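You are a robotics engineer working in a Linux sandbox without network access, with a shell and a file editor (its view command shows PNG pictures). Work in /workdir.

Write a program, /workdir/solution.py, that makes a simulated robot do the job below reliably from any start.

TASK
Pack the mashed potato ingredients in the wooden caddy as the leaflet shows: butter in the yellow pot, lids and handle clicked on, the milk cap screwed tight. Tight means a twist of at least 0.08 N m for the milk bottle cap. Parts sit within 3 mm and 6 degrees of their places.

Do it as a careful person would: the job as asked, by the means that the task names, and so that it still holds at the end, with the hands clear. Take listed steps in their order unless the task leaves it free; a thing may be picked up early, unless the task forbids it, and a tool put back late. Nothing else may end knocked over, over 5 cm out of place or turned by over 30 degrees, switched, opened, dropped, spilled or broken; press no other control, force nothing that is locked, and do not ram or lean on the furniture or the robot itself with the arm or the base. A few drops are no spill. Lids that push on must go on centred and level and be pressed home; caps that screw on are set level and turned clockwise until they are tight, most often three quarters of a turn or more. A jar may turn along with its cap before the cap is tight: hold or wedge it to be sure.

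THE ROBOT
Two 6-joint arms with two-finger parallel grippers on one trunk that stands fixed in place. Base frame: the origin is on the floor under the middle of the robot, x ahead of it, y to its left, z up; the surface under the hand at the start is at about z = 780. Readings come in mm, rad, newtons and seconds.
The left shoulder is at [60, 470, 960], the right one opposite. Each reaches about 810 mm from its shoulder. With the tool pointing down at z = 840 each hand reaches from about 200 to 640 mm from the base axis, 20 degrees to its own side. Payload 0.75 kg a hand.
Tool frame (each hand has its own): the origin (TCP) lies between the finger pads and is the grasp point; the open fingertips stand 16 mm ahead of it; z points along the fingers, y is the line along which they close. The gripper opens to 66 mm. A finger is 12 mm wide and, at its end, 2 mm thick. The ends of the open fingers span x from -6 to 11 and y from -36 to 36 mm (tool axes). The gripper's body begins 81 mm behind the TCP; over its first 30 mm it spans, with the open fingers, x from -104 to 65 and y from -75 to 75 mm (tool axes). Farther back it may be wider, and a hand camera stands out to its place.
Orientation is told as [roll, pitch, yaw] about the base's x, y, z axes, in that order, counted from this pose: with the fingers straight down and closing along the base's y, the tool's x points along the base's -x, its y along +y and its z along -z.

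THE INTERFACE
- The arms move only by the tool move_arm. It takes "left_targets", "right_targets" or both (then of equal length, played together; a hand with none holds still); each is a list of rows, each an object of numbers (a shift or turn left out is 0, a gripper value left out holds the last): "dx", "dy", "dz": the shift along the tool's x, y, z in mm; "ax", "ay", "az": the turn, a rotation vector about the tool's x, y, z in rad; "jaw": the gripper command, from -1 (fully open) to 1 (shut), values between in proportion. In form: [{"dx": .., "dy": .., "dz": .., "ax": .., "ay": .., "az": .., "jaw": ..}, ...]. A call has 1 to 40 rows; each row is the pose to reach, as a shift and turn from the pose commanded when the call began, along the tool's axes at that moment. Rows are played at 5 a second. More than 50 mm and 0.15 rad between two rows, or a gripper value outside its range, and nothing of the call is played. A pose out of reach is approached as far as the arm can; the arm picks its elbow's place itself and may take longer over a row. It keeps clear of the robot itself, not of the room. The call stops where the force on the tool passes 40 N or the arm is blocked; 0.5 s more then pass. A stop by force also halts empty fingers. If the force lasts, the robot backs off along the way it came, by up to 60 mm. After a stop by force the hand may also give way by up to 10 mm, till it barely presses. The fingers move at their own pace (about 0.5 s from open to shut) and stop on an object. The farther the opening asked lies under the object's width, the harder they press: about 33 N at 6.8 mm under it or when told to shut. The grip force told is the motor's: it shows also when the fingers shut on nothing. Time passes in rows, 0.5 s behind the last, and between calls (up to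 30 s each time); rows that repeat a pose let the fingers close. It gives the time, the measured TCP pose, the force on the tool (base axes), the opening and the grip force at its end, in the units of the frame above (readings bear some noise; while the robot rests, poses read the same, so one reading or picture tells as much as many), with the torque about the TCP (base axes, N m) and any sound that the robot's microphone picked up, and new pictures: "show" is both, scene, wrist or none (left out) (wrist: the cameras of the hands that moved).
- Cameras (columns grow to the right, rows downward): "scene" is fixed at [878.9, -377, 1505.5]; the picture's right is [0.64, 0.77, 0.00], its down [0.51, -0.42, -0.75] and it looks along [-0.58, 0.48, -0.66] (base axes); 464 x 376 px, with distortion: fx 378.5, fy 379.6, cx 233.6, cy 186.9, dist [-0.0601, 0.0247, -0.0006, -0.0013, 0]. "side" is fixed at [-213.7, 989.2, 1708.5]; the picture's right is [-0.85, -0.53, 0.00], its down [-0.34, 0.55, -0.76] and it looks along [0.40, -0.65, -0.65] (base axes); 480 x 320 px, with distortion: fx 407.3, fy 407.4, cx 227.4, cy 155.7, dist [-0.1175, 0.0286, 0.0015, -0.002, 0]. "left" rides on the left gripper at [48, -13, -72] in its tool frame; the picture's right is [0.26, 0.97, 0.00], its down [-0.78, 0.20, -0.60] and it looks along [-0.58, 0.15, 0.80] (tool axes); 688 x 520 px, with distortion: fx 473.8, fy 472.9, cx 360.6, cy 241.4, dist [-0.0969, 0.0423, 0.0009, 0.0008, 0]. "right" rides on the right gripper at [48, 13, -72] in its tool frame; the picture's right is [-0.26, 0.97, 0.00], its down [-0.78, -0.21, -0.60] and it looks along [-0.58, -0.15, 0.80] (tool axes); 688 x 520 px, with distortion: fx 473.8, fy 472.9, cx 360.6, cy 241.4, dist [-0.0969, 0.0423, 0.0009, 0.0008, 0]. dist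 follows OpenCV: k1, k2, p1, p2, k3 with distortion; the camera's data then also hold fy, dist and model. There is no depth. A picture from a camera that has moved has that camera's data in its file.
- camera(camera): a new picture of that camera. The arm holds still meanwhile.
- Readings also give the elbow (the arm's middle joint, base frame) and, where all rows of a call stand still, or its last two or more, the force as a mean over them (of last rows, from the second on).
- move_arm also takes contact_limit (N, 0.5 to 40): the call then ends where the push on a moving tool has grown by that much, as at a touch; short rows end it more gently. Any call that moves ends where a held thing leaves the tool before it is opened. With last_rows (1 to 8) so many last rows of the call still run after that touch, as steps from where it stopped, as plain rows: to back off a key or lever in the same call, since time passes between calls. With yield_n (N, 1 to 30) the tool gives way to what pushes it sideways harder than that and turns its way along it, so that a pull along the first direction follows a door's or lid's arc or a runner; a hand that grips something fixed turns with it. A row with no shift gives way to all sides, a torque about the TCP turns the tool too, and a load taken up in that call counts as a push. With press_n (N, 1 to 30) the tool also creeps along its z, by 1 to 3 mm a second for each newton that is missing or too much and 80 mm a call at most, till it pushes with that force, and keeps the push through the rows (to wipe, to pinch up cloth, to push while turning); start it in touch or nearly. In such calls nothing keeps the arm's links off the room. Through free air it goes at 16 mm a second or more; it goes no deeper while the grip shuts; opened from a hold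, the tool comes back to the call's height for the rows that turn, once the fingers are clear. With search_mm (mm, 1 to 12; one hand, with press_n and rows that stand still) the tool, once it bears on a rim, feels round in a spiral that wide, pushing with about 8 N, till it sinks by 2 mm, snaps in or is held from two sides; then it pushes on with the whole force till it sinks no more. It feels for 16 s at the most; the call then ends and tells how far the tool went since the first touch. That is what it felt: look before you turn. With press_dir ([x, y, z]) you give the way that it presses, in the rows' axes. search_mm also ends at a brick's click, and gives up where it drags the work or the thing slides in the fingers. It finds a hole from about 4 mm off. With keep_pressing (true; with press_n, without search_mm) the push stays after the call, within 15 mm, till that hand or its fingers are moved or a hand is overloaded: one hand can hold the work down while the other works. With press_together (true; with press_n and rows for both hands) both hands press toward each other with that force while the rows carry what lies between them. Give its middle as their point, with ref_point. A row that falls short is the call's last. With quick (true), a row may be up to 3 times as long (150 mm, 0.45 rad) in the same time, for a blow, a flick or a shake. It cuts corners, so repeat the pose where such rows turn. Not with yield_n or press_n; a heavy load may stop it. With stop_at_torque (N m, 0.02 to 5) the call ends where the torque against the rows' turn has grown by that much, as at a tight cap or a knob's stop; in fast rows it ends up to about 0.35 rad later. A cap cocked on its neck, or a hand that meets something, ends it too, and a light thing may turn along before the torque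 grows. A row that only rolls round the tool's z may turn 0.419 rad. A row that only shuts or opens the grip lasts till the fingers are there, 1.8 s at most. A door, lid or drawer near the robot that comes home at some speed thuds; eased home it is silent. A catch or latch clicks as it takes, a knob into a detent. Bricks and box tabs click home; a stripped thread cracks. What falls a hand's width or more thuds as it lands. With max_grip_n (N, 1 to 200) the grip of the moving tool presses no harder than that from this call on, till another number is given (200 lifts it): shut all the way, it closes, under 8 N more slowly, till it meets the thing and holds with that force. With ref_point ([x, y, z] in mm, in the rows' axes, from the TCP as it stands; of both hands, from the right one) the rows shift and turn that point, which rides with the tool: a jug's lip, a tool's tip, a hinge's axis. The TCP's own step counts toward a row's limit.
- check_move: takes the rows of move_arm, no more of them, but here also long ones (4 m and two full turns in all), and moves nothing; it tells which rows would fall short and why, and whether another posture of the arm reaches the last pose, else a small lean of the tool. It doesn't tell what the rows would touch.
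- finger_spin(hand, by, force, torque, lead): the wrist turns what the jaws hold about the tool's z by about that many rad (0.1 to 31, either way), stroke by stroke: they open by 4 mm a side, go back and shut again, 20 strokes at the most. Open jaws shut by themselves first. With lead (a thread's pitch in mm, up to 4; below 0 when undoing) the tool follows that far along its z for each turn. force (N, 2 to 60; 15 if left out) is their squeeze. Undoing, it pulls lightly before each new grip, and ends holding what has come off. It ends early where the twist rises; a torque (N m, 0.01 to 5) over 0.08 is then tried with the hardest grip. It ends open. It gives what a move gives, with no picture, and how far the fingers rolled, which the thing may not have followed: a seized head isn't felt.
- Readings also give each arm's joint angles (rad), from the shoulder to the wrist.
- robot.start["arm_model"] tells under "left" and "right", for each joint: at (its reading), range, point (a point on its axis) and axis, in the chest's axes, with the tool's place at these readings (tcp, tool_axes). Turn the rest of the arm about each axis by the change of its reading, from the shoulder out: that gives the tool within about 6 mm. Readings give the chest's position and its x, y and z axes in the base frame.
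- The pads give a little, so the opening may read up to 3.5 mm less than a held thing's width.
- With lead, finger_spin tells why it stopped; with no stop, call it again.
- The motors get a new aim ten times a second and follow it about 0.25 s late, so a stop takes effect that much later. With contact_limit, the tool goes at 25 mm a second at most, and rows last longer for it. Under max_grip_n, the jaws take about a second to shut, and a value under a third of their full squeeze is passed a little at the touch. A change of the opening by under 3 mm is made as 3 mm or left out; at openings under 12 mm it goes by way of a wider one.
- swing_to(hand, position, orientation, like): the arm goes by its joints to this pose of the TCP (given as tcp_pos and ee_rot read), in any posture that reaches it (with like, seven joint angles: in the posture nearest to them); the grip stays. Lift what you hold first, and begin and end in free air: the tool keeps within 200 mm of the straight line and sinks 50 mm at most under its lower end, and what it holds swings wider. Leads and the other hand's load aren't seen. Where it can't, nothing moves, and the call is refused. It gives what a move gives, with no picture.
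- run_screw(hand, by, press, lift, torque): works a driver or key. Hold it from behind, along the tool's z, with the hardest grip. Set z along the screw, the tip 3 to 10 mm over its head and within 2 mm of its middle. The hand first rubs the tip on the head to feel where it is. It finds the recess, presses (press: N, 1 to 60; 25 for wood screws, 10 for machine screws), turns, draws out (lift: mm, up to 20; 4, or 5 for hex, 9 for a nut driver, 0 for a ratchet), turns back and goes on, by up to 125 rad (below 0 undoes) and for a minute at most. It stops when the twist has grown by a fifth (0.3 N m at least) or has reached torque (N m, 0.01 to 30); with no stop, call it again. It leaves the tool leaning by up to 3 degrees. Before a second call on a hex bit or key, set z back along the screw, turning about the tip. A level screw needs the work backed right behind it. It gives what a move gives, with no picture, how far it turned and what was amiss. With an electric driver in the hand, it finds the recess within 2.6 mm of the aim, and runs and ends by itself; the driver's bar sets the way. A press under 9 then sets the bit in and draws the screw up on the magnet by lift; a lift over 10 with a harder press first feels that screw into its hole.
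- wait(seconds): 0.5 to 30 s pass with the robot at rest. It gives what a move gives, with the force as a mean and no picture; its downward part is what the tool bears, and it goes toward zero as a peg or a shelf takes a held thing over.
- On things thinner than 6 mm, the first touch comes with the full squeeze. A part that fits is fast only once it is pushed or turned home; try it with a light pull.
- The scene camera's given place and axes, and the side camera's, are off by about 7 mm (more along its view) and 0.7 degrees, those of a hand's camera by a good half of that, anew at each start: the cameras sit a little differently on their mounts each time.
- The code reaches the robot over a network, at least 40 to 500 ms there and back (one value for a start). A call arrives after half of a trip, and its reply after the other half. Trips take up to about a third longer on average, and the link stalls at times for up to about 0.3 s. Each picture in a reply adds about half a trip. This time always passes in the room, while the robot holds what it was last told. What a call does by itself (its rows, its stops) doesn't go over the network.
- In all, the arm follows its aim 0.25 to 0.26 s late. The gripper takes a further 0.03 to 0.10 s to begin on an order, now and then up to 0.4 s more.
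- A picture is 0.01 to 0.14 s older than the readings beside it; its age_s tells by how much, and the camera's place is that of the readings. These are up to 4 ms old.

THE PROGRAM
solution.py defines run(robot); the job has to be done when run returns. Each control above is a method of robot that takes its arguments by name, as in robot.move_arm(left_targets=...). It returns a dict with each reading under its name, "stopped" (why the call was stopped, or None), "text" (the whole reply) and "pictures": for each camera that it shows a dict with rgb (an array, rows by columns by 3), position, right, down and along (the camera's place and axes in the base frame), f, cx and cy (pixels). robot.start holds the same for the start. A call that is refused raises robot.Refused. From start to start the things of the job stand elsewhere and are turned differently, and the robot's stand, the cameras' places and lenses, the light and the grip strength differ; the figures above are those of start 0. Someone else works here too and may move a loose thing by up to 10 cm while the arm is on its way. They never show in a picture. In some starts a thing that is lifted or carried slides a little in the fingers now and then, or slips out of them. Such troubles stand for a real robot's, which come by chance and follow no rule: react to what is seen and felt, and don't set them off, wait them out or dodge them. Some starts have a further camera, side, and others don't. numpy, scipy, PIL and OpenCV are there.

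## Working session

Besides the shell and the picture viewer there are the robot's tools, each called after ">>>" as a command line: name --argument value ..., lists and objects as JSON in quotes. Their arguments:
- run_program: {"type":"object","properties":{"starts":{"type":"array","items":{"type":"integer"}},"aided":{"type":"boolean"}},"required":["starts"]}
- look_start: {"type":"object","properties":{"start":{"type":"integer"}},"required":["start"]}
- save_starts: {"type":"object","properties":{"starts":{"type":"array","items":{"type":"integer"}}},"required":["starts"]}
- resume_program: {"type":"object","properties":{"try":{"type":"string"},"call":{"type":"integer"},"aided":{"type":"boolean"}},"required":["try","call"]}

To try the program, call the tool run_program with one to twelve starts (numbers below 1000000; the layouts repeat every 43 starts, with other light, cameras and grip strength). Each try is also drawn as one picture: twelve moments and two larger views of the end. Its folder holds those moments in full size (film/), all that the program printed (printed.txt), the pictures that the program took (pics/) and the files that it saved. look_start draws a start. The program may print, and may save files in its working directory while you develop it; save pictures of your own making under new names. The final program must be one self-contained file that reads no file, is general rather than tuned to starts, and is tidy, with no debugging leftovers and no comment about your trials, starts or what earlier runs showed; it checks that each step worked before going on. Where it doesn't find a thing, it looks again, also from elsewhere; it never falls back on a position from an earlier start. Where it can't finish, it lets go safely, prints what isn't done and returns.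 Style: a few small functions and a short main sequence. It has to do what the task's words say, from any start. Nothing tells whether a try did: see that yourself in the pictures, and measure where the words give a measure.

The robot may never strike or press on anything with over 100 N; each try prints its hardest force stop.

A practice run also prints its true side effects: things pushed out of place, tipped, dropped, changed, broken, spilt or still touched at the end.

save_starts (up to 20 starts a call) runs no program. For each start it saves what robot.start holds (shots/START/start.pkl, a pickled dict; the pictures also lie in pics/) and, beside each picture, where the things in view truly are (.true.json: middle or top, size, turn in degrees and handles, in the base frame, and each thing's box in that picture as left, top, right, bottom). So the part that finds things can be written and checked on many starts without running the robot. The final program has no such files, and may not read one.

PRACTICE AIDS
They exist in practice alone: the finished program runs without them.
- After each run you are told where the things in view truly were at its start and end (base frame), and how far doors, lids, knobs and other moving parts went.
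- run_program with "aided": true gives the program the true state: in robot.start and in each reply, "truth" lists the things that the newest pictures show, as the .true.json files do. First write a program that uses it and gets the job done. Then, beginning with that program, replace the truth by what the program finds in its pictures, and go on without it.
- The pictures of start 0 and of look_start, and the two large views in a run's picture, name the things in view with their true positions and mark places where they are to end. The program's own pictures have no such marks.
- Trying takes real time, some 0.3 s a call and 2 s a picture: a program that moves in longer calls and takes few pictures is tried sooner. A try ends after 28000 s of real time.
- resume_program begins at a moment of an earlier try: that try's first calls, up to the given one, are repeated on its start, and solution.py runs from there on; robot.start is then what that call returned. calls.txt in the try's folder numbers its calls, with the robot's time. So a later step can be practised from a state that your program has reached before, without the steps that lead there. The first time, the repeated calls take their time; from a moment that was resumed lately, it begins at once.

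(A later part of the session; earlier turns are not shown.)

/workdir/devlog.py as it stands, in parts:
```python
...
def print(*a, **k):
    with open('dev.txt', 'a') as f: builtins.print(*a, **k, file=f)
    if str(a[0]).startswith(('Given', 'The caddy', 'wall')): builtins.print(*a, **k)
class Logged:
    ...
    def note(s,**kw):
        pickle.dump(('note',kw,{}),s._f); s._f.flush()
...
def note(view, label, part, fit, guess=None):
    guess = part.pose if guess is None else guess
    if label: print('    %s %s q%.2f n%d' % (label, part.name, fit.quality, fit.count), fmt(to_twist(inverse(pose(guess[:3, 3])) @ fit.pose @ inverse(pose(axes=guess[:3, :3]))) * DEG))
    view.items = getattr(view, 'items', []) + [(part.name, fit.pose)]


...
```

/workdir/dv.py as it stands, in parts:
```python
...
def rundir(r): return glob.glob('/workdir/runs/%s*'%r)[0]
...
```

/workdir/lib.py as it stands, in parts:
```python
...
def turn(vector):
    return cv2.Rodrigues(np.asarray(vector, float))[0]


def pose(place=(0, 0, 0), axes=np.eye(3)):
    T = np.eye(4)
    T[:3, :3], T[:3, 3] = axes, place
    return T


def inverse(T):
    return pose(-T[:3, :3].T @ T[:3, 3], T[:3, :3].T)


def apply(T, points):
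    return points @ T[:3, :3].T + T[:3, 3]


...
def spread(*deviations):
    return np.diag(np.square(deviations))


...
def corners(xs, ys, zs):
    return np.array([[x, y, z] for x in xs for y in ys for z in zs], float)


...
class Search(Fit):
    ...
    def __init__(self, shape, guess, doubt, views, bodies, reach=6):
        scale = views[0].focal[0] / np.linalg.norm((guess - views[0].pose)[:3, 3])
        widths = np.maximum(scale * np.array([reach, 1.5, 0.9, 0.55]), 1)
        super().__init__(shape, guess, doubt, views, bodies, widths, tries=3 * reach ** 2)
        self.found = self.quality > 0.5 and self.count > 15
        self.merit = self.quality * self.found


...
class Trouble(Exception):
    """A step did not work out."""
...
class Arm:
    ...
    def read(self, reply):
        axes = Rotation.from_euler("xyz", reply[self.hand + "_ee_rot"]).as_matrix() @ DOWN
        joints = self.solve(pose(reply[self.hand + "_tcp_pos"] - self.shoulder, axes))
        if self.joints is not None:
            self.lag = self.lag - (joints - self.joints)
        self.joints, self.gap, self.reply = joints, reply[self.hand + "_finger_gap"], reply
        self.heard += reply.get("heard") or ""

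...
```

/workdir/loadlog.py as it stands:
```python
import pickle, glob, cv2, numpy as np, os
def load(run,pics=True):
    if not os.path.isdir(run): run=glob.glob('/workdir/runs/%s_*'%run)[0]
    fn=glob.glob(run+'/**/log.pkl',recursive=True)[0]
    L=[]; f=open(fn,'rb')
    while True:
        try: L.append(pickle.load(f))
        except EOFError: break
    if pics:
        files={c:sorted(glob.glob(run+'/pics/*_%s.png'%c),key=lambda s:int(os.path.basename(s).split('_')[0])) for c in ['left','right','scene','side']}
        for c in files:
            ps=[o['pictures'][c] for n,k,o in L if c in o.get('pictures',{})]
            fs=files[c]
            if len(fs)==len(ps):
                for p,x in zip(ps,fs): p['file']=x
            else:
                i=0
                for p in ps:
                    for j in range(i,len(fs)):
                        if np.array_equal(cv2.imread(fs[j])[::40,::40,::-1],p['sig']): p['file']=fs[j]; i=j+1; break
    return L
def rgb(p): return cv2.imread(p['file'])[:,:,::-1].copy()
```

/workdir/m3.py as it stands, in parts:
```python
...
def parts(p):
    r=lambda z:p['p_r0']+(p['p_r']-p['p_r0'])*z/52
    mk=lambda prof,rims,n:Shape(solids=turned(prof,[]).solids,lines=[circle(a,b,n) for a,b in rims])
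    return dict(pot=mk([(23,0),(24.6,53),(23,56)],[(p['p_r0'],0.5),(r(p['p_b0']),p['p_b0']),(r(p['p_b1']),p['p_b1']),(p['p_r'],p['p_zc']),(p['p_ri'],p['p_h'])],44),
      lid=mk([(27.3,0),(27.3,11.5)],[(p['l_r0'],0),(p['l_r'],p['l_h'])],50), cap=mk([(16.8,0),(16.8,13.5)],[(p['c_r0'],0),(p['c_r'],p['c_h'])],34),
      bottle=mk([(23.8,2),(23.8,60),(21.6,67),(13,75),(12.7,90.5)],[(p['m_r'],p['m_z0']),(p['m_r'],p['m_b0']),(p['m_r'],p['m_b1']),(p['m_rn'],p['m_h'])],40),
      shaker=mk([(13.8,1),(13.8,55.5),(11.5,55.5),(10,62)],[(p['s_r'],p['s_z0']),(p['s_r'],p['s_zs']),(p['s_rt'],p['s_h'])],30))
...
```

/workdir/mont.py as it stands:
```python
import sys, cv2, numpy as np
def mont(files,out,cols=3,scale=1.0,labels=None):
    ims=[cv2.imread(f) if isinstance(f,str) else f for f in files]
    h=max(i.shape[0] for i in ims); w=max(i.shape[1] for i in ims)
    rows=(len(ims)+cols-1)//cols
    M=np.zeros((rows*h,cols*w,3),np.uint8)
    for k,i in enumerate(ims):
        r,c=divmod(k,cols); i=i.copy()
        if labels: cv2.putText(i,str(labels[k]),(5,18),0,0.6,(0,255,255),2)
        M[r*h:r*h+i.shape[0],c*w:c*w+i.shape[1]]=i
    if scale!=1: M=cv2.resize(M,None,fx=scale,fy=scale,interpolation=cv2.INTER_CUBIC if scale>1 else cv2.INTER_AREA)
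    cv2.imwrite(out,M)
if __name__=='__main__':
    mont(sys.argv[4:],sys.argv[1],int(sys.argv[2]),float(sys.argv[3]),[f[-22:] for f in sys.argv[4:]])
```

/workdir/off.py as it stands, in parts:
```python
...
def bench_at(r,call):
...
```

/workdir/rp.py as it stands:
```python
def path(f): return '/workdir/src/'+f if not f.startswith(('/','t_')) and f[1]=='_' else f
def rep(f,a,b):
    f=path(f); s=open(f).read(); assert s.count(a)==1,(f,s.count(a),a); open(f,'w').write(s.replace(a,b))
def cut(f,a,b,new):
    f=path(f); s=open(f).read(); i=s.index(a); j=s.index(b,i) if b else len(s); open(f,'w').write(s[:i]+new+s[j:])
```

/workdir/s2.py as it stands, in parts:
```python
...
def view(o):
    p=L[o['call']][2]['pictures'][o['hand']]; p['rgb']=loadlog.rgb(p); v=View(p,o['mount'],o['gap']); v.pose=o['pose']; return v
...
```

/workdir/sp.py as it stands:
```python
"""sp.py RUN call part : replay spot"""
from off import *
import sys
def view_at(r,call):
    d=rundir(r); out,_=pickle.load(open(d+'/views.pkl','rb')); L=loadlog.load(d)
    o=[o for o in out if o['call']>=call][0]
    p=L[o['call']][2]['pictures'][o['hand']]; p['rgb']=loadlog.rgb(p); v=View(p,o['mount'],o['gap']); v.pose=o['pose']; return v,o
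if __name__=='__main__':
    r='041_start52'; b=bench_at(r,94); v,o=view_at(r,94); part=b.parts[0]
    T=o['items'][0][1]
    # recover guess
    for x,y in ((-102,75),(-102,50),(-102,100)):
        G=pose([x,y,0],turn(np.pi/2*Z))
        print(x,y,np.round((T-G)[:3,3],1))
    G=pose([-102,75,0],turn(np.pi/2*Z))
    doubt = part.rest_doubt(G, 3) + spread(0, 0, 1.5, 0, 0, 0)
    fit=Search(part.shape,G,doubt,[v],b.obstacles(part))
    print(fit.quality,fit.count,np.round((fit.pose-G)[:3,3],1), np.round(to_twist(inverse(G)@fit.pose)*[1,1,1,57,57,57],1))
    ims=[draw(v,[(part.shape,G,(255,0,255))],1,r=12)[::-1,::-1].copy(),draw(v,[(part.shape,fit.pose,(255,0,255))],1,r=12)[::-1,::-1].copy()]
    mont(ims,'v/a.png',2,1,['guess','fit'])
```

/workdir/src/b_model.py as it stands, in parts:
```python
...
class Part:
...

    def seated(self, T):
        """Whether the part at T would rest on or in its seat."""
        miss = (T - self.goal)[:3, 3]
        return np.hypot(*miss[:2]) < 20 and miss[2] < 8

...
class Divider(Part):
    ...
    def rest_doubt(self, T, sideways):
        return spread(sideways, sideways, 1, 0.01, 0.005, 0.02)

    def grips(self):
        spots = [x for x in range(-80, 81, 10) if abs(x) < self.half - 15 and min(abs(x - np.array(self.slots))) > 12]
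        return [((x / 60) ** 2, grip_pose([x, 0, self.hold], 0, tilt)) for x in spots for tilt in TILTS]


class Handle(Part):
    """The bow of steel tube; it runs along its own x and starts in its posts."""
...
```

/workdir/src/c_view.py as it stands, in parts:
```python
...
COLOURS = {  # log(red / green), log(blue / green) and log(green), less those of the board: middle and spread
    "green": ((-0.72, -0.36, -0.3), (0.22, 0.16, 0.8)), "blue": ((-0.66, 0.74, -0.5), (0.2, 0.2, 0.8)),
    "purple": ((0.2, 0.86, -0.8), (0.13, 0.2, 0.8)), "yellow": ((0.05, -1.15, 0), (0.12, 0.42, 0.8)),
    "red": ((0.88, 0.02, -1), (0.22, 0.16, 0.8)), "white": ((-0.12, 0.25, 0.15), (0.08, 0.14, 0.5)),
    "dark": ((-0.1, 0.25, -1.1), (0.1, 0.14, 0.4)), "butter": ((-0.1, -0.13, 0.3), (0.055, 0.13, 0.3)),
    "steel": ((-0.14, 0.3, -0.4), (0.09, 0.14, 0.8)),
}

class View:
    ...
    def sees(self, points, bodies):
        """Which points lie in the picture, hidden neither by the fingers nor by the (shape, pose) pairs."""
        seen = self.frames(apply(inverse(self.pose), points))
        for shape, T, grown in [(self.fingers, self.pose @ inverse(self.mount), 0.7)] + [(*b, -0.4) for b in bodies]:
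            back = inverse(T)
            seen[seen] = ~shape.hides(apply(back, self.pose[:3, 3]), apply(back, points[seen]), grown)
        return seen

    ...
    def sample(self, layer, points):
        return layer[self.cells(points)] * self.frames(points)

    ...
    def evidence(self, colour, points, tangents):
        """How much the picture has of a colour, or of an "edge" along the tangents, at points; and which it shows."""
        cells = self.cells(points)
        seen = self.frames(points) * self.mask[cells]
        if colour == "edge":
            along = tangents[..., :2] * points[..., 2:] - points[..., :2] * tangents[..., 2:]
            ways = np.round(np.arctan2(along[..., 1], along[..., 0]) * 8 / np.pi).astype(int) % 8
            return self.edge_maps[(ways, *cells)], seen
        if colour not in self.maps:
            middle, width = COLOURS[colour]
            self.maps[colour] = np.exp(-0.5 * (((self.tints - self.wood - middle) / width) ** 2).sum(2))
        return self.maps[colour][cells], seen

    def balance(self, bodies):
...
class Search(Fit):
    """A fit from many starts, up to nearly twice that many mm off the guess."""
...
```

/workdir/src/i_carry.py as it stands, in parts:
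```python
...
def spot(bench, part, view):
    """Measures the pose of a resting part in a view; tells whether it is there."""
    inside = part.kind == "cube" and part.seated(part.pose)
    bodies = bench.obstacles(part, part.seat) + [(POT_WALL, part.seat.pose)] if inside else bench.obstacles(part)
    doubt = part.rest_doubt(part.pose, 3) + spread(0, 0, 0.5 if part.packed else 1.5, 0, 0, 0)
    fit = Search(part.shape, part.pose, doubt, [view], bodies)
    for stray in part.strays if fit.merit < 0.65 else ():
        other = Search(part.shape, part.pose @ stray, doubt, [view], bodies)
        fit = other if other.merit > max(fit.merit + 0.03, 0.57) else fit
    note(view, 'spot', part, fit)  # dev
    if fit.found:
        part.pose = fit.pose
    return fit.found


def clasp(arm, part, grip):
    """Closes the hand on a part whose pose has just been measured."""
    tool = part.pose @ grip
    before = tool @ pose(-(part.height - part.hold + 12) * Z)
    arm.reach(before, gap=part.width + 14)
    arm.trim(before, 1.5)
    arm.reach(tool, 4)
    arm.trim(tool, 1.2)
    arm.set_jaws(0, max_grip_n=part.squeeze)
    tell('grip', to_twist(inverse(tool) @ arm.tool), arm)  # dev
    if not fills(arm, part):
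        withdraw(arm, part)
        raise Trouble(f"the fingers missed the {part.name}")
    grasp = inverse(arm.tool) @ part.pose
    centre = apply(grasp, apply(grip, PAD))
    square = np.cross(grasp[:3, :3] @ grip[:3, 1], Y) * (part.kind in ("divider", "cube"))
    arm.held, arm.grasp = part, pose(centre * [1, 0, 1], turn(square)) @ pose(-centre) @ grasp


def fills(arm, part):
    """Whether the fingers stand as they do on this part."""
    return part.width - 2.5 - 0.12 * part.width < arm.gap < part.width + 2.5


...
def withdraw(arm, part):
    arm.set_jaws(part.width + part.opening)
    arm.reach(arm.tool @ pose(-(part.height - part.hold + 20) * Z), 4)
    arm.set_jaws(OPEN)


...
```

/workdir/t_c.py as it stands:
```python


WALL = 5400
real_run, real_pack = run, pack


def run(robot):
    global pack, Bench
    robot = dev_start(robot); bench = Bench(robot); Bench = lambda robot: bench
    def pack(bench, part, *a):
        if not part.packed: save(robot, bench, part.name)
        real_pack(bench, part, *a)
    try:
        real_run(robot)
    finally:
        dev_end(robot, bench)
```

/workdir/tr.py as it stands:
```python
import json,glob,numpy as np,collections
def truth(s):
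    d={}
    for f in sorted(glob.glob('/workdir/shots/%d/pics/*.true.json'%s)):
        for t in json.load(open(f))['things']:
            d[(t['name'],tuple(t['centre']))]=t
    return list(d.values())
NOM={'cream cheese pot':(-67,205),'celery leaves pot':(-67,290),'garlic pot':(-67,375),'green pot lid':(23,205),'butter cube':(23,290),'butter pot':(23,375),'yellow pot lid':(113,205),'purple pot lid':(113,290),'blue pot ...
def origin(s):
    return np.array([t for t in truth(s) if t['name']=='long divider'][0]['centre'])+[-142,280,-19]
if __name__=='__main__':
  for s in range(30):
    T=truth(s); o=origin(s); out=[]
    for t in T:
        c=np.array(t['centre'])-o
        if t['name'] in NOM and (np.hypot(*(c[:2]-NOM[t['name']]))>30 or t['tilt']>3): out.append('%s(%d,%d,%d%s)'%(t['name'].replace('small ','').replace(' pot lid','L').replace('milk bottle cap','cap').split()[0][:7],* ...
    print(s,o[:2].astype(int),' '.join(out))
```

```bash
cd /workdir && cat src/a_geom.py src/d_arm.py
```

```text
"""Packs the mash kit into its caddy, in the order of the leaflet.

All places are in the caddy's frame (mm): the origin lies under the caddy's middle on the board's top, x points away
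from the robot, y to its left, z up. Each arm learns its own errors from pictures of the caddy and the board.
"""
from collections import namedtuple
from contextlib import suppress
from copy import copy
from functools import cached_property, lru_cache, partial
from itertools import chain, islice, product, takewhile
from operator import itemgetter

import cv2
import numpy as np
from scipy.spatial import ConvexHull
from scipy.spatial.transform import Rotation


# ---------------------------------------------------------------- poses

X, Y, Z = np.eye(3)
first = itemgetter(0)
DOWN = np.diag([-1.0, 1.0, -1.0])


def turn(vector):
    return cv2.Rodrigues(np.asarray(vector, float))[0]


def pose(place=(0, 0, 0), axes=np.eye(3)):
    T = np.eye(4)
    T[:3, :3], T[:3, 3] = axes, place
    return T


def inverse(T):
    return pose(-T[:3, :3].T @ T[:3, 3], T[:3, :3].T)


def apply(T, points):
    return points @ T[:3, :3].T + T[:3, 3]


def from_twist(x):
    return pose(x[:3], turn(x[3:]))


def to_twist(T):
    return np.concatenate([T[:3, 3], Rotation.from_matrix(T[:3, :3]).as_rotvec()])


def shifted(T, by):
    return pose(T[:3, 3] + by, T[:3, :3])


def between(A, B, share):
    return A @ from_twist(to_twist(inverse(A) @ B) * share)


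def strides(A, B, length, angle):
    """How many steps of at most that length and angle lie between two poses."""
    move = to_twist(inverse(A) @ B)
    return max(np.linalg.norm(move[:3]) / length, np.linalg.norm(move[3:]) / angle)


def spins(T, step):
    """The poses that T takes as it turns round its own z in such steps."""
    return T @ np.array([pose(axes=turn(spin * Z)) for spin in np.arange(0, 6.28, step)])


def levelled(T, height):
    """The upright pose nearest to T at that height."""
    return pose([*T[:2, 3], height], turn(np.arctan2(T[1, 0] - T[0, 1], T[0, 0] + T[1, 1]) * Z))


def unit(v):
    return v / (np.linalg.norm(v, axis=-1, keepdims=True) + 1e-12)


def angle_between(a, b):
    return np.arccos(np.clip(unit(a) @ unit(b), -1, 1))


def spread(*deviations):
    return np.diag(np.square(deviations))


def in_outer_frame(T, covariance):
    """A twist's covariance in the frame T, told in the frame that T is given in."""
    R = T[:3, :3]
    A = np.block([[R, np.cross(T[:3, 3], R.T).T], [np.zeros((3, 3)), R]])
    return A @ covariance @ A.T


def slopes(function, x, steps):
    """The Jacobian of a pose-valued function, as twists in the outer frame."""
    back = inverse(function(x))
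    return np.array([to_twist(function(x + d) @ back) / step for d, step in zip(np.diag(steps), steps)]).T


# ---------------------------------------------------------------- shapes

class Solid:
    """A convex body, for hiding and for collisions."""

    def __init__(self, corners):
        self.corners = np.array(corners, float)
        hull = ConvexHull(self.corners)
        self.planes = hull.equations[np.unique(hull.equations.round(4), axis=0, return_index=True)[1]]
        self.facets = self.corners[hull.simplices]

    def moved(self, T):
        solid = copy(self)
        solid.corners, solid.facets, solid.planes = apply(T, self.corners), apply(T, self.facets), self.planes @ inverse(T)
        return solid

    def dots(self, gap):
        """Points on the surface, about that far apart."""
        found = [self.corners]
        for facet in self.facets:
            n = int(np.linalg.norm(facet - np.roll(facet, 1, axis=0), axis=1).max() / gap) + 1
            found.append(np.array([(i, j, n - i - j) for i in range(n + 1) for j in range(n + 1 - i)]) @ facet / n)
        found = np.vstack(found)
        return found[np.unique(np.round(found / gap), axis=0, return_index=True)[1]]

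    def distance(self, points):
        return (points @ self.planes[:, :3].T + self.planes[:, 3]).max(-1)

    def hides(self, eye, points, grown):
        a = self.planes[:, :3] @ eye + self.planes[:, 3] - grown
        b = points @ self.planes[:, :3].T + self.planes[:, 3] - grown
        t = a / (a - b + 1e-12)
        enter = np.where((a > 0) & (b < 0), t, 0).max(1)
        leave = np.where((a < 0) & (b > 0), t, 1).min(1)
        return (enter < leave) & ~((a > 0) & (b > 0)).any(1)


class Shape:
    """Solids, edge samples (point, direction) and the cones whose outlines show as edges."""

    def __init__(self, solids=(), lines=(), cones=()):
        self.solids, self.lines, self.cones = list(solids), list(lines), list(cones)

    def __add__(self, other):
        return Shape(self.solids + other.solids, self.lines + other.lines, self.cones + other.cones)

    def moved(self, T):
        return Shape([solid.moved(T) for solid in self.solids],
                     [np.c_[apply(T, rows[:, :3]), rows[:, 3:] @ T[:3, :3].T] for rows in self.lines],
                     [(T @ own, *sizes) for own, *sizes in self.cones])

    def edges(self, eye):
        found = list(self.lines)
        for T, r0, z0, r1, z1 in self.cones:
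            x, y, z = apply(inverse(T), eye)
            cosine = (r0 + (r1 - r0) / (z1 - z0) * (z - z0)) / max(np.hypot(x, y), 1e-6)
            for side in (1, -1) if abs(cosine) < 1 else ():
                angle = np.arctan2(y, x) + side * np.arccos(cosine)
                out = np.array([np.cos(angle), np.sin(angle), 0])
                found.append(line(apply(T, r0 * out + z0 * Z), apply(T, r1 * out + z1 * Z), 3))
        return np.vstack(found)

    def hides(self, eye, points, grown=-0.4):
        hidden = np.zeros(len(points), bool)
        for solid in self.solids:
            hidden |= solid.hides(eye, points, grown)
        return hidden

    def clearance(self, points, enough):
        """The least distance to the points, or `enough` if it is more."""
        for solid in self.solids:
            near = ((points > solid.corners.min(0) - enough) & (points < solid.corners.max(0) + enough)).all(1)
            enough = solid.distance(points[near]).min(initial=enough)
        return enough

    def dots(self, gap):
        return np.vstack([solid.dots(gap) for solid in self.solids])


def clearance(points, bodies, enough=15.0):
    """The least distance between points and (shape, pose) pairs, or `enough` if it is more."""
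    for shape, T in bodies:
        own = apply(T, np.vstack([solid.corners for solid in shape.solids]))
        near = ((points > own.min(0) - enough) & (points < own.max(0) + enough)).all(1)
        if near.any():
            enough = shape.clearance(apply(inverse(T), points[near]), enough)
    return enough


def line(a, b, gap):
    a, b = np.array(a, float), np.array(b, float)
    n = max(int(np.linalg.norm(b - a) / gap), 1)
    return np.c_[a + np.outer((np.arange(n) + 0.5) / n, b - a), np.tile(unit(b - a), (n, 1))]


def circle(radius, z, n, T=np.eye(4)):
    angle = np.arange(n) * 2 * np.pi / n
    out = np.c_[np.cos(angle), np.sin(angle), np.zeros(n)]
    return np.c_[apply(T, radius * out + z * Z), np.cross(Z, out) @ T[:3, :3].T]


def corners(xs, ys, zs):
    return np.array([[x, y, z] for x in xs for y in ys for z in zs], float)


def frame(xs, ys, z, gap):
    ring = corners(xs, ys, [z])[[0, 1, 3, 2]]
    return [line(a, b, gap) for a, b in zip(ring, np.roll(ring, 1, axis=0))]


def block(xs, ys, zs):
    return Shape([Solid(corners(xs, ys, zs))])


def box(xs, ys, zs, gap=3):
    uprights = [line(c, [c[0], c[1], zs[1]], gap) for c in corners(xs, ys, zs[:1])]
    return block(xs, ys, zs) + Shape(lines=frame(xs, ys, zs[0], gap) + frame(xs, ys, zs[1], gap) + uprights)


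def prism(outline, ys):
    """A solid from an outline of (x, z) pairs."""
    return Shape([Solid([[x, y, z] for x, z in outline for y in ys])])


def turned(profile, rims, T=np.eye(4)):
    """A body of revolution from (radius, height) pairs; rims are the circles that show as edges."""
    shape = Shape(lines=[circle(r, z, int(10 + 1.4 * r), T) for r, z in rims])
    for (r0, z0), (r1, z1) in zip(profile, profile[1:]):
        if z1 > z0:
            ends = np.vstack([circle(r0, z0, 16, T), circle(r1, z1, 16, T)])[:, :3]
            shape += Shape([Solid(ends)], cones=[(T, r0, z0, r1, z1)])
    return shape


def rod(a, b, radius, rimmed):
    """A cylinder between two points of the plane y = 0."""
    x, _, z = np.subtract(b, a)
    profile = [(radius, 0), (radius, np.hypot(x, z))]
    return turned(profile, profile * rimmed, pose(a, turn(np.arctan2(x, z) * Y)))


# ---------------------------------------------------------------- the arms

CADDY_GUESS = np.array([420.0, 0, 792])
STIFFNESS, SAG = np.array([350, 190, 450, 50, 120, 20]), 5.5e-5
ERROR_SIZES = np.array([40, 40, 8, 0.012, 0.012, 0.08, 0.04, 0.04, 0.06, 0.06, 0.07, 1, 1, 1.5, 0.004, 0.004])
VIEW_NOISE = spread(0.4, 0.4, 0.5, 0.0015, 0.0015, 0.001)


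class Trouble(Exception):
    """A step did not work out."""


def jaw(gap):
    return {} if gap is None else {"jaw": float(np.clip(1 - 2 * gap / OPEN, -1, 1))}


def slack(q):
    """How far (rad) each motor's aim has to lead before friction lets its joint follow."""
    return np.array([2, 14 + 9 * np.sin(q[1]), 6, 2.5, 3, 4]) / 1000


class Arm:
    """An arm in terms of its read joint angles, and the errors that lead from these to its true pose."""

    def __init__(self, robot, hand):
        self.robot, self.hand, self.side = robot, hand, 1 if hand == "left" else -1
        model = robot.start["arm_model"][hand]
        points = np.array(model["point"] + [model["tcp"]])[[1, 3, 5, 7]]
        self.shoulder = points[0] + robot.start["chest position"]
        self.lengths = np.linalg.norm(np.diff(points, axis=0), axis=1)
        self.base, self.errors, self.error_doubt = pose(self.shoulder - CADDY_GUESS), np.zeros(16), spread(*ERROR_SIZES)
        self.sightings, self.lag, self.held, self.grasp = [], np.zeros(6), None, np.eye(4)
        self.joints, self.other, self.heard = None, None, ""
        self.home = self.solve(pose([200, 0, 150], DOWN))
        self.read(robot.start)
        picture = robot.start["pictures"][hand]
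        axes = Rotation.from_matrix(np.array([picture[key] for key in ("right", "down", "along")]).T).as_matrix()
        self.mount = inverse(self.tool) @ pose(picture["position"] - CADDY_GUESS, axes)
        self.view = View(picture, self.mount, self.gap)

    def read(self, reply):
        axes = Rotation.from_euler("xyz", reply[self.hand + "_ee_rot"]).as_matrix() @ DOWN
        joints = self.solve(pose(reply[self.hand + "_tcp_pos"] - self.shoulder, axes))
        if self.joints is not None:
            self.lag = self.lag - (joints - self.joints)
        self.joints, self.gap, self.reply = joints, reply[self.hand + "_finger_gap"], reply
        self.heard += reply.get("heard") or ""

    def call(self, rows, **options):
        try:
            reply = self.robot.move_arm(**{self.hand + "_targets": rows}, **options)
        except self.robot.Refused as refusal:
            raise Trouble(refusal) from None
        self.read(reply)
        self.other.read(reply)
        return reply

    # kinematics

    def chain(self, q):
        """The tool's pose from the shoulder, for joint angles counted from the arm standing straight up."""
        swivel = turn(q[0] * Z)
        upper, fore = swivel @ turn(q[1] * Y), swivel @ turn((q[1] + q[2]) * Y)
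        tool = fore @ turn(q[3] * Z) @ turn(q[4] * Y) @ turn(q[5] * Z)
        return pose(self.lengths @ [upper[:, 2], fore[:, 2], tool[:, 2]], tool)

    def solve(self, T):
        a, b, c = self.lengths
        wrist = T[:3, 3] - c * T[:3, 2]
        elbow = np.arccos(np.clip((wrist @ wrist - a * a - b * b) / (2 * a * b), -1, 1))
        swivel = np.arctan2(wrist[1], wrist[0])
        lean = np.arctan2(np.hypot(*wrist[:2]), wrist[2]) - np.arctan2(b * np.sin(elbow), a + b * np.cos(elbow))
        R = (turn(swivel * Z) @ turn((lean + elbow) * Y)).T @ T[:3, :3]
        return np.array([swivel, lean, elbow, np.arctan2(R[1, 2], R[0, 2]), np.arccos(np.clip(R[2, 2], -1, 1)),
                         np.arctan2(R[2, 1], -R[2, 0])])

    def true(self, q, errors=None):
        e = self.errors if errors is None else errors
        return self.base @ pose(e[:3], turn([e[3], e[4], 0])) @ self.chain(q + e[5:11]) @ from_twist([*e[11:], 0])

    def angles(self, T):
        """The readings at which the tool truly is at T."""
        e = self.errors
        root = self.base @ pose(e[:3], turn([e[3], e[4], 0]))
        return self.solve(inverse(root) @ T @ inverse(from_twist([*e[11:], 0]))) - e[5:11]

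    @property
    def tool(self):
        return self.true(self.joints)

    def forearm(self, q):
        wrist = self.true(q) @ pose(-self.lengths[2] * Z)
        return wrist @ pose(axes=(turn(q[3] * Z) @ turn(q[4] * Y) @ turn(q[5] * Z)).T)

    @property
    def bodies(self):
        return [(PALM + finger_shape(round(self.gap)), self.tool), (FOREARM, self.forearm(self.joints))]

    def dots(self, q):
        """Points on the forearm, the hand and what it holds."""
        own = [PALM_DOTS, finger_dots(round(self.gap))] + ([apply(self.grasp, self.held.dots)] if self.held else [])
        return np.vstack([apply(self.true(q), np.vstack(own)), apply(self.forearm(q), FOREARM_DOTS)])

    def room(self, q):
        """How far (rad) a posture lies inside the joints' ranges and away from the stretched arm and wrist."""
        elbow = min(q[2], q[2] + self.errors[7])
        return min(elbow - 0.3, 2.8 - q[2], 1.38 - q[1], 2.2 - abs(q[0]), 1.5 - abs(q[3]), q[4] - 0.3,
                   2.15 - q[4], 2.95 - abs(q[5]))

    # calibration

    def learn(self, camera, knowledge):
        """Takes in where the camera truly is and fits the arm's errors to all such sightings."""
        weight = knowledge @ np.linalg.inv(np.eye(6) + in_outer_frame(camera, VIEW_NOISE) @ knowledge)
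        self.sightings.append((self.joints, inverse(camera @ inverse(self.mount)), weight))
        for _ in range(3 if len(self.sightings) < 5 else 1):
            normal = np.diag(ERROR_SIZES ** -2.0)
            pull = -normal @ self.errors
            for q, back, weight in self.sightings:
                J = slopes(lambda e: self.true(q, e), self.errors, ERROR_SIZES / 1000)
                miss = to_twist(self.true(q) @ back)
                weighted = J.T @ weight / (1 + (len(self.sightings) > 4) * (miss @ weight @ miss) / 30)
                normal, pull = normal + weighted @ J, pull - weighted @ miss
            self.errors, self.error_doubt = self.errors + np.linalg.solve(normal, pull), np.linalg.inv(normal)

    def camera_doubt(self):
        J = slopes(lambda e: self.true(self.joints, e), self.errors, ERROR_SIZES / 1000)
        return J @ self.error_doubt @ J.T + in_outer_frame(self.tool @ self.mount, VIEW_NOISE)

    def snap(self):
        view = View(self.call([{}], show="wrist")["pictures"][self.hand], self.mount, self.gap)
        view.pose, view.wood, self.view = self.tool @ self.mount, self.view.wood, view
        return view

    # motion

    def aims(self, path, force=np.zeros(3)):
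        """The motors' aims for a path: each joint leads by its friction's slack and by its give under a rising force."""
        last, way, aims = self.joints, np.zeros(6), []
        for k, q in enumerate(path):
            pads = np.array([apply(self.true(q + change), PAD) for change in np.eye(7, 6) / 1000])
            q = q + (pads[:6] - pads[6]) @ force * min(k / 4, 1) / STIFFNESS
            way, last = np.clip(way + (q - last) / (slack(q) if force.any() else 0.001), -1, 1), q
            aims.append(q + way * slack(q))
        return aims

    def command(self, q):
        """The pose to ask for, given that the shoulder sags the more the farther the arm reaches."""
        return self.chain(q - np.eye(6)[1] * SAG * np.hypot(*self.chain(q)[:2, 3]))

    def drive(self, aims, gap=None):
        """Leads the motors' aim through these postures, in steps that the robot accepts."""
        last, twists = self.command(self.joints + self.lag), []
        back = inverse(last)
        for T in map(self.command, aims):
            n = int(strides(last, T, 48, 0.14)) + 1
            twists += [to_twist(back @ between(last, T, (k + 1) / n)).tolist() for k in range(n)]
            last = T
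        self.lag = aims[-1] - self.joints
        reply = self.call([dict(zip(("dx", "dy", "dz", "ax", "ay", "az"), twist), **jaw(gap)) for twist in twists])
        if reply["stopped"]:
            self.lag = np.zeros(6)
            raise Trouble(f"the {self.hand} hand was stopped: {reply['stopped']}")
        return reply

    def play(self, path, gap=None):
        """Plays postures as rows; the joints end in the middle of their slack, and a small miss is learnt as an offset."""
        aims, play, small = self.aims(path), slack(path[-1]), 0.002 + 0.04 * np.abs(path[-1] - self.joints).max()
        self.drive(aims + [aims[-1], aims[-1], path[-1]], gap)
        led = np.abs(aims[-1] - path[-1]) > 0.9 * play
        self.lag = np.clip(self.lag - led * np.clip(self.lag, -small, small), -play, play)

    def follow(self, path, gap=None):
        for k in range(0, len(path), 24):
            self.play(path[k:k + 24], gap)

    def bear(self, path, force):
        """Follows a path while pushing with a force, and lets up; gives the twist about the tool's z at the path's end."""
        reply = self.drive(self.aims([path[0]] * 4 + path, np.array(force)))
        self.drive([path[-1]] * 2)
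        return -self.chain(self.joints)[:3, 2] @ reply[self.hand + "_torque"]

    def press(self, forces):
        """Presses straight down with one force after another; tells whether the last part gripped has snapped home."""
        for force in takewhile(lambda force: "snap" not in self.heard, forces):
            self.bear([self.joints] * 3, -force * Z)
            print('    press', force, self.heard)  # dev
        return "snap" in self.heard

    def arc(self, start, goal, pace=1.0):
        """A smooth way through joint space."""
        poses = [self.chain(start + share * (goal - start)) for share in np.linspace(0, 1, 9)]
        worst = max(strides(A, B, 36, 0.11) for A, B in zip(poses, poses[1:]))
        t = np.linspace(0, 1, int(8 * 1.3 * worst / pace) + 3)[1:]
        eased = t - 0.3 * np.sin(2 * np.pi * t) / (2 * np.pi)
        return [start + share * (goal - start) for share in eased]

    def straight(self, T, step):
        """A straight way for the tool, in rows of so many mm."""
        n = int(strides(self.tool, T, step, step / 300)) + 1
        return [self.angles(between(self.tool, T, (k + 1) / n)) for k in range(n)]

    def reach(self, T, step=6, gap=None):
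        self.follow(self.straight(T, step), gap)

    def trim(self, T, tolerance, lever=30, tries=5):
        """Corrects the tool's pose till it is that near to T sideways, a lever's length from the tool too."""
        for _ in range(tries):
            miss = to_twist(inverse(pose(T[:3, 3])) @ self.tool @ inverse(pose(axes=T[:3, :3])))
            if np.hypot(*miss[:2]) + lever * abs(miss[5]) < tolerance and abs(miss[2]) < 2:
                return
            self.play([self.angles(shifted(T, np.clip(miss[2], -1.5, 1.5) * Z))])

    def set_jaws(self, gap, **options):
        self.call([jaw(gap)] * 3, **options)
```

```bash
cd /workdir && ls runs | tail -30; grep -l "left the tool" runs/*/dev.txt runs/*/printed.txt 2>/dev/null; grep -B6 -A25 "left the tool" runs/041_start21/dev.txt | cut -c1-220
```

```text
034_start6
035_start6
036_start14
036_start6
037_start0
037_start20
037_start3
037_start9
038_start3
039_start16
039_start20
039_start3
039_start9
040_start0
040_start13
040_start16
040_start18
040_start20
040_start25
040_start3
040_start9
041_start1
041_start15
041_start21
041_start22
041_start27
041_start4
041_start46
041_start52
041_start56
runs/041_start21/dev.txt
runs/036_start14/printed.txt
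runs/036_start6/printed.txt
runs/037_start0/printed.txt
yellow lid left True cost 0.17 tilt 0 t934 call 324
    spot yellow lid q0.82 n75 [-0.3 0.2 0.8 -0.1 -0.1 -0.0]
    grip [-0.3 0.2 -0.6 -0.1 -0.2 -0.0] F [1.3 -0.5 -0.6] gap 54.7 
    track caddy q0.82 n300 [-0.0 -0.3 -0.4 0.2 -0.2 -0.2]
    held yellow lid q0.92 n65 [-0.2 -0.1 -2.1 -0.6 -1.3 0.0]
    spot yellow pot q0.86 n72 [-0.1 0.3 -0.3 -0.1 0.1 0.0]
Trying again: the left hand was stopped: stopped in row 8 (left hand): the held thing left the tool; the commanded pose is now the measured one
    track caddy q0.74 n770 [-0.3 0.2 0.3 0.1 0.3 0.1]
    seek yellow lid 0.39 [11.1 -4.9 56.6 0.2]
    seek yellow lid 0.49 [10.5 -6.3 56.8 0.2]
yellow lid left True cost 0.21 tilt 0 t1042 call 366
    spot yellow lid q0.65 n74 [-0.1 0.3 1.5 0.0 -0.0 0.0]
    grip [0.3 0.1 0.1 -0.1 0.1 0.2] F [0.4 -1.7 0.1] gap 55.1 
    track caddy q0.80 n324 [0.3 -0.5 0.0 -0.1 -0.2 -0.1]
    held yellow lid q0.64 n69 [-0.1 0.4 1.2 -1.8 -1.9 -0.0]
    held yellow lid q0.83 n65 [0.6 -0.6 -0.4 -6.2 -7.8 -0.0]
    spot yellow pot q0.84 n64 [0.2 0.1 -0.3 -0.1 0.0 0.0]
    at 11 [0.7 -0.1 9.3 -0.0 -0.1 -0.0] F [1.5 -2.6 0.1] gap 55.1 
    at 0 [0.5 0.2 3.5 -0.1 0.0 0.0] F [1.6 -1.1 4.6] gap 55.1 
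    press 8 
    press 14 snap
    at 2 [-0.1 0.3 1.1 0.1 -0.0 -0.0] F [-0.6 0.7 0.9] gap 54.7 
    track caddy q0.74 n241 [0.3 0.2 -1.0 -0.2 -0.1 0.1]
    spot yellow lid q0.93 n49 [-0.2 0.4 0.6 0.0 -0.0 0.0]
    off yellow lid [-0.3 0.7 1.4]
    TRUE yellow lid [38.0 0.3 54.0 67.0] tilt 0
green lid left True cost 0.17 tilt 0 t1105 call 396
    spot green lid q0.83 n74 [-0.2 0.3 0.6 -0.0 -0.2 0.0]
    grip [0.6 0.2 0.2 0.1 0.2 0.3] F [1.8 -1.2 0.6] gap 54.7 
    track caddy q0.84 n377 [-0.5 0.4 1.4 0.5 0.2 0.2]
    held green lid q0.96 n65 [-0.4 0.4 -2.8 0.1 -0.3 -0.0]
    spot green pot q0.80 n40 [0.3 0.5 -0.1 -0.1 -0.1 0.0]
```

```bash
cd /workdir && grep -h "Trying again" runs/04[01]_start*/dev.txt runs/040*/printed.txt 2>/dev/null | sort | uniq -c | sort -rn | cut -c1-200; df -h /workdir | tail -1
```

```text
     18 Trying again: the right hand finds no free way
     11 Trying again: the fingers missed the long divider
     10 Trying again: the green lid is not to be seen
      7 Trying again: the left hand finds no free way
      5 Trying again: the yellow lid is not to be seen
      2 Trying again: the yellow pot is not where it was, or out of reach
      2 Trying again: the yellow lid is not where it was, or out of reach
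      1 Trying again: the yellow lid is not seen in its place
      1 Trying again: the salt is not where it was, or out of reach
      1 Trying again: the right short divider does not go in
      1 Trying again: the purple pot is not where it was, or out of reach
      1 Trying again: the purple lid is not where it was, or out of reach
      1 Trying again: the left hand was stopped: stopped in row 8 (left hand): the held thing left the tool; the commanded pose is now the measured one
      1 Trying again: the green lid is not where it was, or out of reach
      1 Trying again: the green lid does not snap home
      1 Trying again: the fingers missed the left short divider
/dev/vda        252G  4.6G   77G   6% /
```

```bash
cd /workdir && for r in 036_start14 036_start6 037_start0; do echo == $r; grep -B5 -A6 "left the tool" runs/$r/printed.txt | cut -c1-200 | head -30; done; python3 - <<'EOF'
import pickle
from dv import *
d=rundir('041_start21'); L=loadlog.load(d,False)
for k,(n,kw,o) in enumerate(L):
    if o.get('stopped'): print(k,o['stopped'], o['left_tcp_pos'], o.get('heard')); print(L[k-1][2]['left_tcp_pos'])
EOF
```

```text
== 036_start14
    press 19 
Trying again: the right hand was stopped: stopped in row 6 (right hand): the force on the tool passed its limit at 43 N (the readings are from after the stop); the commanded pose is now the measured o
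handle right True cost 0.18 tilt 0 t1549 call 557
    spot handle q0.50 n124 [1.1 -1.2 1.8 -0.0 0.1 -0.7]
    grip [-1.4 -0.8 -1.1 0.2 -0.1 0.2] F [-0.5 1.0 0.1] gap 18.6 stops so far: 1, the hardest at 43 N
Trying again: the right hand was stopped: stopped in row 5 (right hand): the held thing left the tool; the commanded pose is now the measured one
Trying again: the handle is lost
Trying again: the handle is lost
Trying again: the handle is lost
Traceback (most recent call last):
== 036_start6
   ends [-9.8 16.3 39.2] [ 13.7 -12.5  44.8]
    held handle q0.36 n270 [-0.7 -5.1 -0.2 -1.5 0.4 -0.4]
    track caddy q0.59 n464 [-0.1 0.3 -0.0 -0.0 -0.1 -0.1]
   ends [-32.5  23.3  75.2] [ 12.1 -43.5  80.5]
Trying again: the right hand was stopped: stopped in row 4 (right hand): the arm was blocked (hand on the other arm); the commanded pose is now the measured one
Trying again: the right hand was stopped: stopped in row 11 (right hand): the held thing left the tool; the commanded pose is now the measured one
Trying again: the handle is lost
Trying again: the handle is lost
Trying again: the handle is lost
Traceback (most recent call last):
== 037_start0
    off green pot [-0.1 -0.7 0.6]
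    TRUE green pot [-37.0 -0.7 6.0 62.0] tilt 0
blue pot left True cost 0.02 tilt 5 t838 call 321
    spot blue pot q0.85 n182 [0.4 0.3 0.4 -0.1 0.0 0.0]
    grip [0.6 0.2 -0.2 -0.2 0.3 -0.1] F [1.0 0.3 -0.7] gap 44.5 
Trying again: the left hand was stopped: stopped in row 8 (left hand): the held thing left the tool; the commanded pose is now the measured one
    seek blue pot 0.56 [-61.6 203.5 -0.5 0.7]
blue pot left True cost 0.02 tilt 5 t872 call 339
    spot blue pot q0.76 n161 [1.7 -0.3 -1.7 0.1 -0.4 -0.1]
    grip [0.5 0.7 1.4 -0.3 0.1 0.1] F [-0.8 0.1 1.0] gap 44.0 
    held blue pot q0.54 n154 [3.1 -0.5 0.5 -0.5 -2.0 0.0]
    held blue pot q0.55 n155 [4.4 -2.5 -0.8 -2.7 -2.5 -0.0]
335 stopped in row 8 (left hand): the held thing left the tool; the commanded pose is now the measured one [354.0, 102.8, 895.4] None
[281.4, 81.5, 893.1]
```

```bash
cd /workdir
python3 - <<'EOF'
from rp import *
rep('c_view.py','''    "steel": ((-0.14, 0.3, -0.4), (0.09, 0.14, 0.8)),
''','''    "steel": ((-0.14, 0.3, -0.4), (0.09, 0.14, 0.8)), "wood": ((0, -0.04, -0.1), (0.12, 0.17, 0.8)),
''')
rep('c_view.py','''        if colour not in self.maps:
            middle, width = COLOURS[colour]
            self.maps[colour] = np.exp(-0.5 * (((self.tints - self.wood - middle) / width) ** 2).sum(2))
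        return self.maps[colour][cells], seen
''','''        return self.likeness(colour)[cells], seen

    def likeness(self, colour):
        """A map of half size that tells, from 0 to 1, where the picture has that colour."""
        if colour not in self.maps:
            middle, width = COLOURS[colour]
            self.maps[colour] = np.exp(-0.5 * (((self.tints - self.wood - middle) / width) ** 2).sum(2))
        return self.maps[colour]
''')
rep('b_model.py','''    def seated(self, T):
''','''    def shows(self, view, T):
        """Whether the view's colours allow that the part is at T."""
        return True

    def seated(self, T):
''')
rep('b_model.py','''        return spread(sideways, sideways, 1, 0.01, 0.005, 0.02)

''','''        return spread(sideways, sideways, 1, 0.01, 0.005, 0.02)

    def shows(self, view, T):
        points = apply(T, corners(np.linspace(8 - self.half, self.half - 8, 14), [0], (22, 32)))
        wood = view.sample(view.likeness("wood"), apply(inverse(view.pose), points[view.sees(points, [])]))
        return wood.sum() > 0.3 * len(wood)

''')
cut('i_carry.py','''    fit = Search(part.shape, part.pose, doubt, [view], bodies)
''','''def clasp(''','''    best = 0.5, None
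    for k, stray in enumerate([np.eye(4), *part.strays]):
        fit = Search(part.shape, part.pose @ stray, doubt, [view], bodies)
        if fit.found and fit.quality > best[0] + 0.06 * (k > 0) * (best[1] is None or best[2] == 0) and part.shows(view, fit.pose):
            pass
''')
EOF
grep -n "def cut" -A12 rp.py; sed -n 14,40p src/i_carry.py
```

```text
4:def cut(f,a,b,new):
5-    f=path(f); s=open(f).read(); i=s.index(a); j=s.index(b,i) if b else len(s); open(f,'w').write(s[:i]+new+s[j:])

def spot(bench, part, view):
    """Measures the pose of a resting part in a view; tells whether it is there."""
    inside = part.kind == "cube" and part.seated(part.pose)
    bodies = bench.obstacles(part, part.seat) + [(POT_WALL, part.seat.pose)] if inside else bench.obstacles(part)
    doubt = part.rest_doubt(part.pose, 3) + spread(0, 0, 0.5 if part.packed else 1.5, 0, 0, 0)
    best = 0.5, None
    for k, stray in enumerate([np.eye(4), *part.strays]):
        fit = Search(part.shape, part.pose @ stray, doubt, [view], bodies)
        if fit.found and fit.quality > best[0] + 0.06 * (k > 0) * (best[1] is None or best[2] == 0) and part.shows(view, fit.pose):
            pass
def clasp(arm, part, grip):
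    """Closes the hand on a part whose pose has just been measured."""
    tool = part.pose @ grip
    before = tool @ pose(-(part.height - part.hold + 12) * Z)
    arm.reach(before, gap=part.width + 14)
    arm.trim(before, 1.5)
    arm.reach(tool, 4)
    arm.trim(tool, 1.2)
    arm.set_jaws(0, max_grip_n=part.squeeze)
    tell('grip', to_twist(inverse(tool) @ arm.tool), arm)  # dev
    if not fills(arm, part):
        withdraw(arm, part)
        raise Trouble(f"the fingers missed the {part.name}")
    grasp = inverse(arm.tool) @ part.pose
    centre = apply(grasp, apply(grip, PAD))
    square = np.cross(grasp[:3, :3] @ grip[:3, 1], Y) * (part.kind in ("divider", "cube"))
```

```bash
cd /workdir && python3 - <<'EOF'
from rp import *
cut('i_carry.py','''    best = 0.5, None
''','''def clasp(''','''
    def search(guess, handicap):
        fit = Search(part.shape, guess, doubt, [view], bodies)
        return fit.quality - handicap * (1 + 75 / fit.count) if fit.found and part.shows(view, fit.pose) else 0, fit

    merit, fit = search(part.pose, 0)
    if merit < 0.65:
        merit, fit = max([(merit, fit)] + [search(part.pose @ stray, 0.04) for stray in part.strays], key=first)
    note(view, 'spot', part, fit)  # dev
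    if merit > 0.5:
        part.pose = fit.pose
    return merit > 0.5


''')
rep('c_view.py','''        self.merit = self.quality * self.found
''','') if '        self.merit = self.quality * self.found\n' in open('src/c_view.py').read() else rep('c_view.py','''
        self.merit = self.quality * self.found''','')
EOF
grep -n "\.merit" src/*.py; tail -5 src/c_view.py; ./build.sh t_c.py; cat > sp2.py <<'EOF'
from sp import *
import lib
lib.note=lambda v,l,p,f,g=None: print(l,f.quality,f.count)
r='041_start52'; b=bench_at(r,94); part=b.parts[0]
for call in (94,108,122):
  for G in (pose([-102,75,0],turn(np.pi/2*Z)),pose([-118,83,0],turn(np.pi/2*Z))):
    v,o=view_at(r,call); part.pose=G
    print(spot(b,part,v), np.round(part.pose[:3,3],1))
EOF
python3 sp2.py
```

```text
    def __init__(self, shape, guess, doubt, views, bodies, reach=6):
        scale = views[0].focal[0] / np.linalg.norm((guess - views[0].pose)[:3, 3])
        widths = np.maximum(scale * np.array([reach, 1.5, 0.9, 0.55]), 1)
        super().__init__(shape, guess, doubt, views, bodies, widths, tries=3 * reach ** 2)
        self.found = self.quality > 0.5 and self.count > 15
2047 solution.py
spot 0.6663784041153691 154
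True [-103.7   73.9   -1.4]
spot 0.673746461447575 191
True [-113.4   76.3   -0.1]
spot 0.7200352793867327 157
True [-103.7   74.4   -1.3]
spot 0.716898054473551 157
True [-103.8   74.7   -1.1]
spot 0.7297026118996355 157
True [-103.6   74.4   -1.3]
spot 0.7296537153838722 157
True [-103.7   74.6   -1.1]
```

```bash
cd /workdir && python3 - <<'EOF'
from rp import *
rep('b_model.py','''    def shows(self, view, T):
        """Whether the view's colours allow that the part is at T."""
        return True
''','''    def credit(self, view, T):
        """How far, from 0 to 1, edges that put the part at T are to be believed."""
        return 1
''')
rep('b_model.py','''    def shows(self, view, T):
''','''    def credit(self, view, T):
''')
rep('b_model.py','''        return wood.sum() > 0.3 * len(wood)
''','''        return (wood.sum() > 0.3 * len(wood)) * 0.85 ** sum(abs(apply(inverse(T), place)[1]) < 4 for place in self.missed)
''')
rep('i_carry.py','''        return fit.quality - handicap * (1 + 75 / fit.count) if fit.found and part.shows(view, fit.pose) else 0, fit
''','''        return fit.found and fit.quality * part.credit(view, fit.pose) - handicap * (1 + 75 / fit.count), fit
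''')
rep('i_carry.py','''    if not fills(arm, part):
        withdraw(arm, part)
        raise Trouble(f"the fingers missed''','''    if not fills(arm, part):
        part.missed.append(part.pose[:3, 3])
        withdraw(arm, part)
        raise Trouble(f"the fingers missed''')
EOF
./build.sh t_c.py; python3 sp2.py; cat t_c.py; cat build.sh lg.sh
```

```text
2048 solution.py
spot 0.6663784041153691 154
True [-103.7   73.9   -1.4]
spot 0.673746461447575 191
True [-113.4   76.3   -0.1]
spot 0.7200352793867327 157
True [-103.7   74.4   -1.3]
spot 0.716898054473551 157
True [-103.8   74.7   -1.1]
spot 0.7297026118996355 157
True [-103.6   74.4   -1.3]
spot 0.7296537153838722 157
True [-103.7   74.6   -1.1]


WALL = 5400
real_run, real_pack = run, pack


def run(robot):
    global pack, Bench
    robot = dev_start(robot); bench = Bench(robot); Bench = lambda robot: bench
    def pack(bench, part, *a):
        if not part.packed: save(robot, bench, part.name)
        real_pack(bench, part, *a)
    try:
        real_run(robot)
    finally:
        dev_end(robot, bench)
#!/bin/bash
cd /workdir
if [ -n "$1" ]; then cat src/*.py devlog.py "$@" > solution.py; else cat src/*.py > solution.py; fi
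cat src/*.py > lib.py
python3 -m py_compile solution.py && wc -l solution.py
#!/bin/bash
for d in runs/$1_start${2:-*}; do echo; echo "== $d"; grep -v '^    \(at\|track\|held\|press\|spot\|grip\|seek\|TRUE\|off\|stroke\)' $(ls $d/dev.txt $d/printed.txt 2>/dev/null | head -1) | uniq | awk '/^   ends/{gsub(/[\[\]]/," "); printf " (%.0f|%.0f,%.0f|%.0f,%.0f)",$2,$3,$4,$6,$7; next} {printf "\n%s",$0}' | sed 's/ True cost//; s/Trying again:/  !/' | cut -c1-600 | head -${3:-70}; done
```

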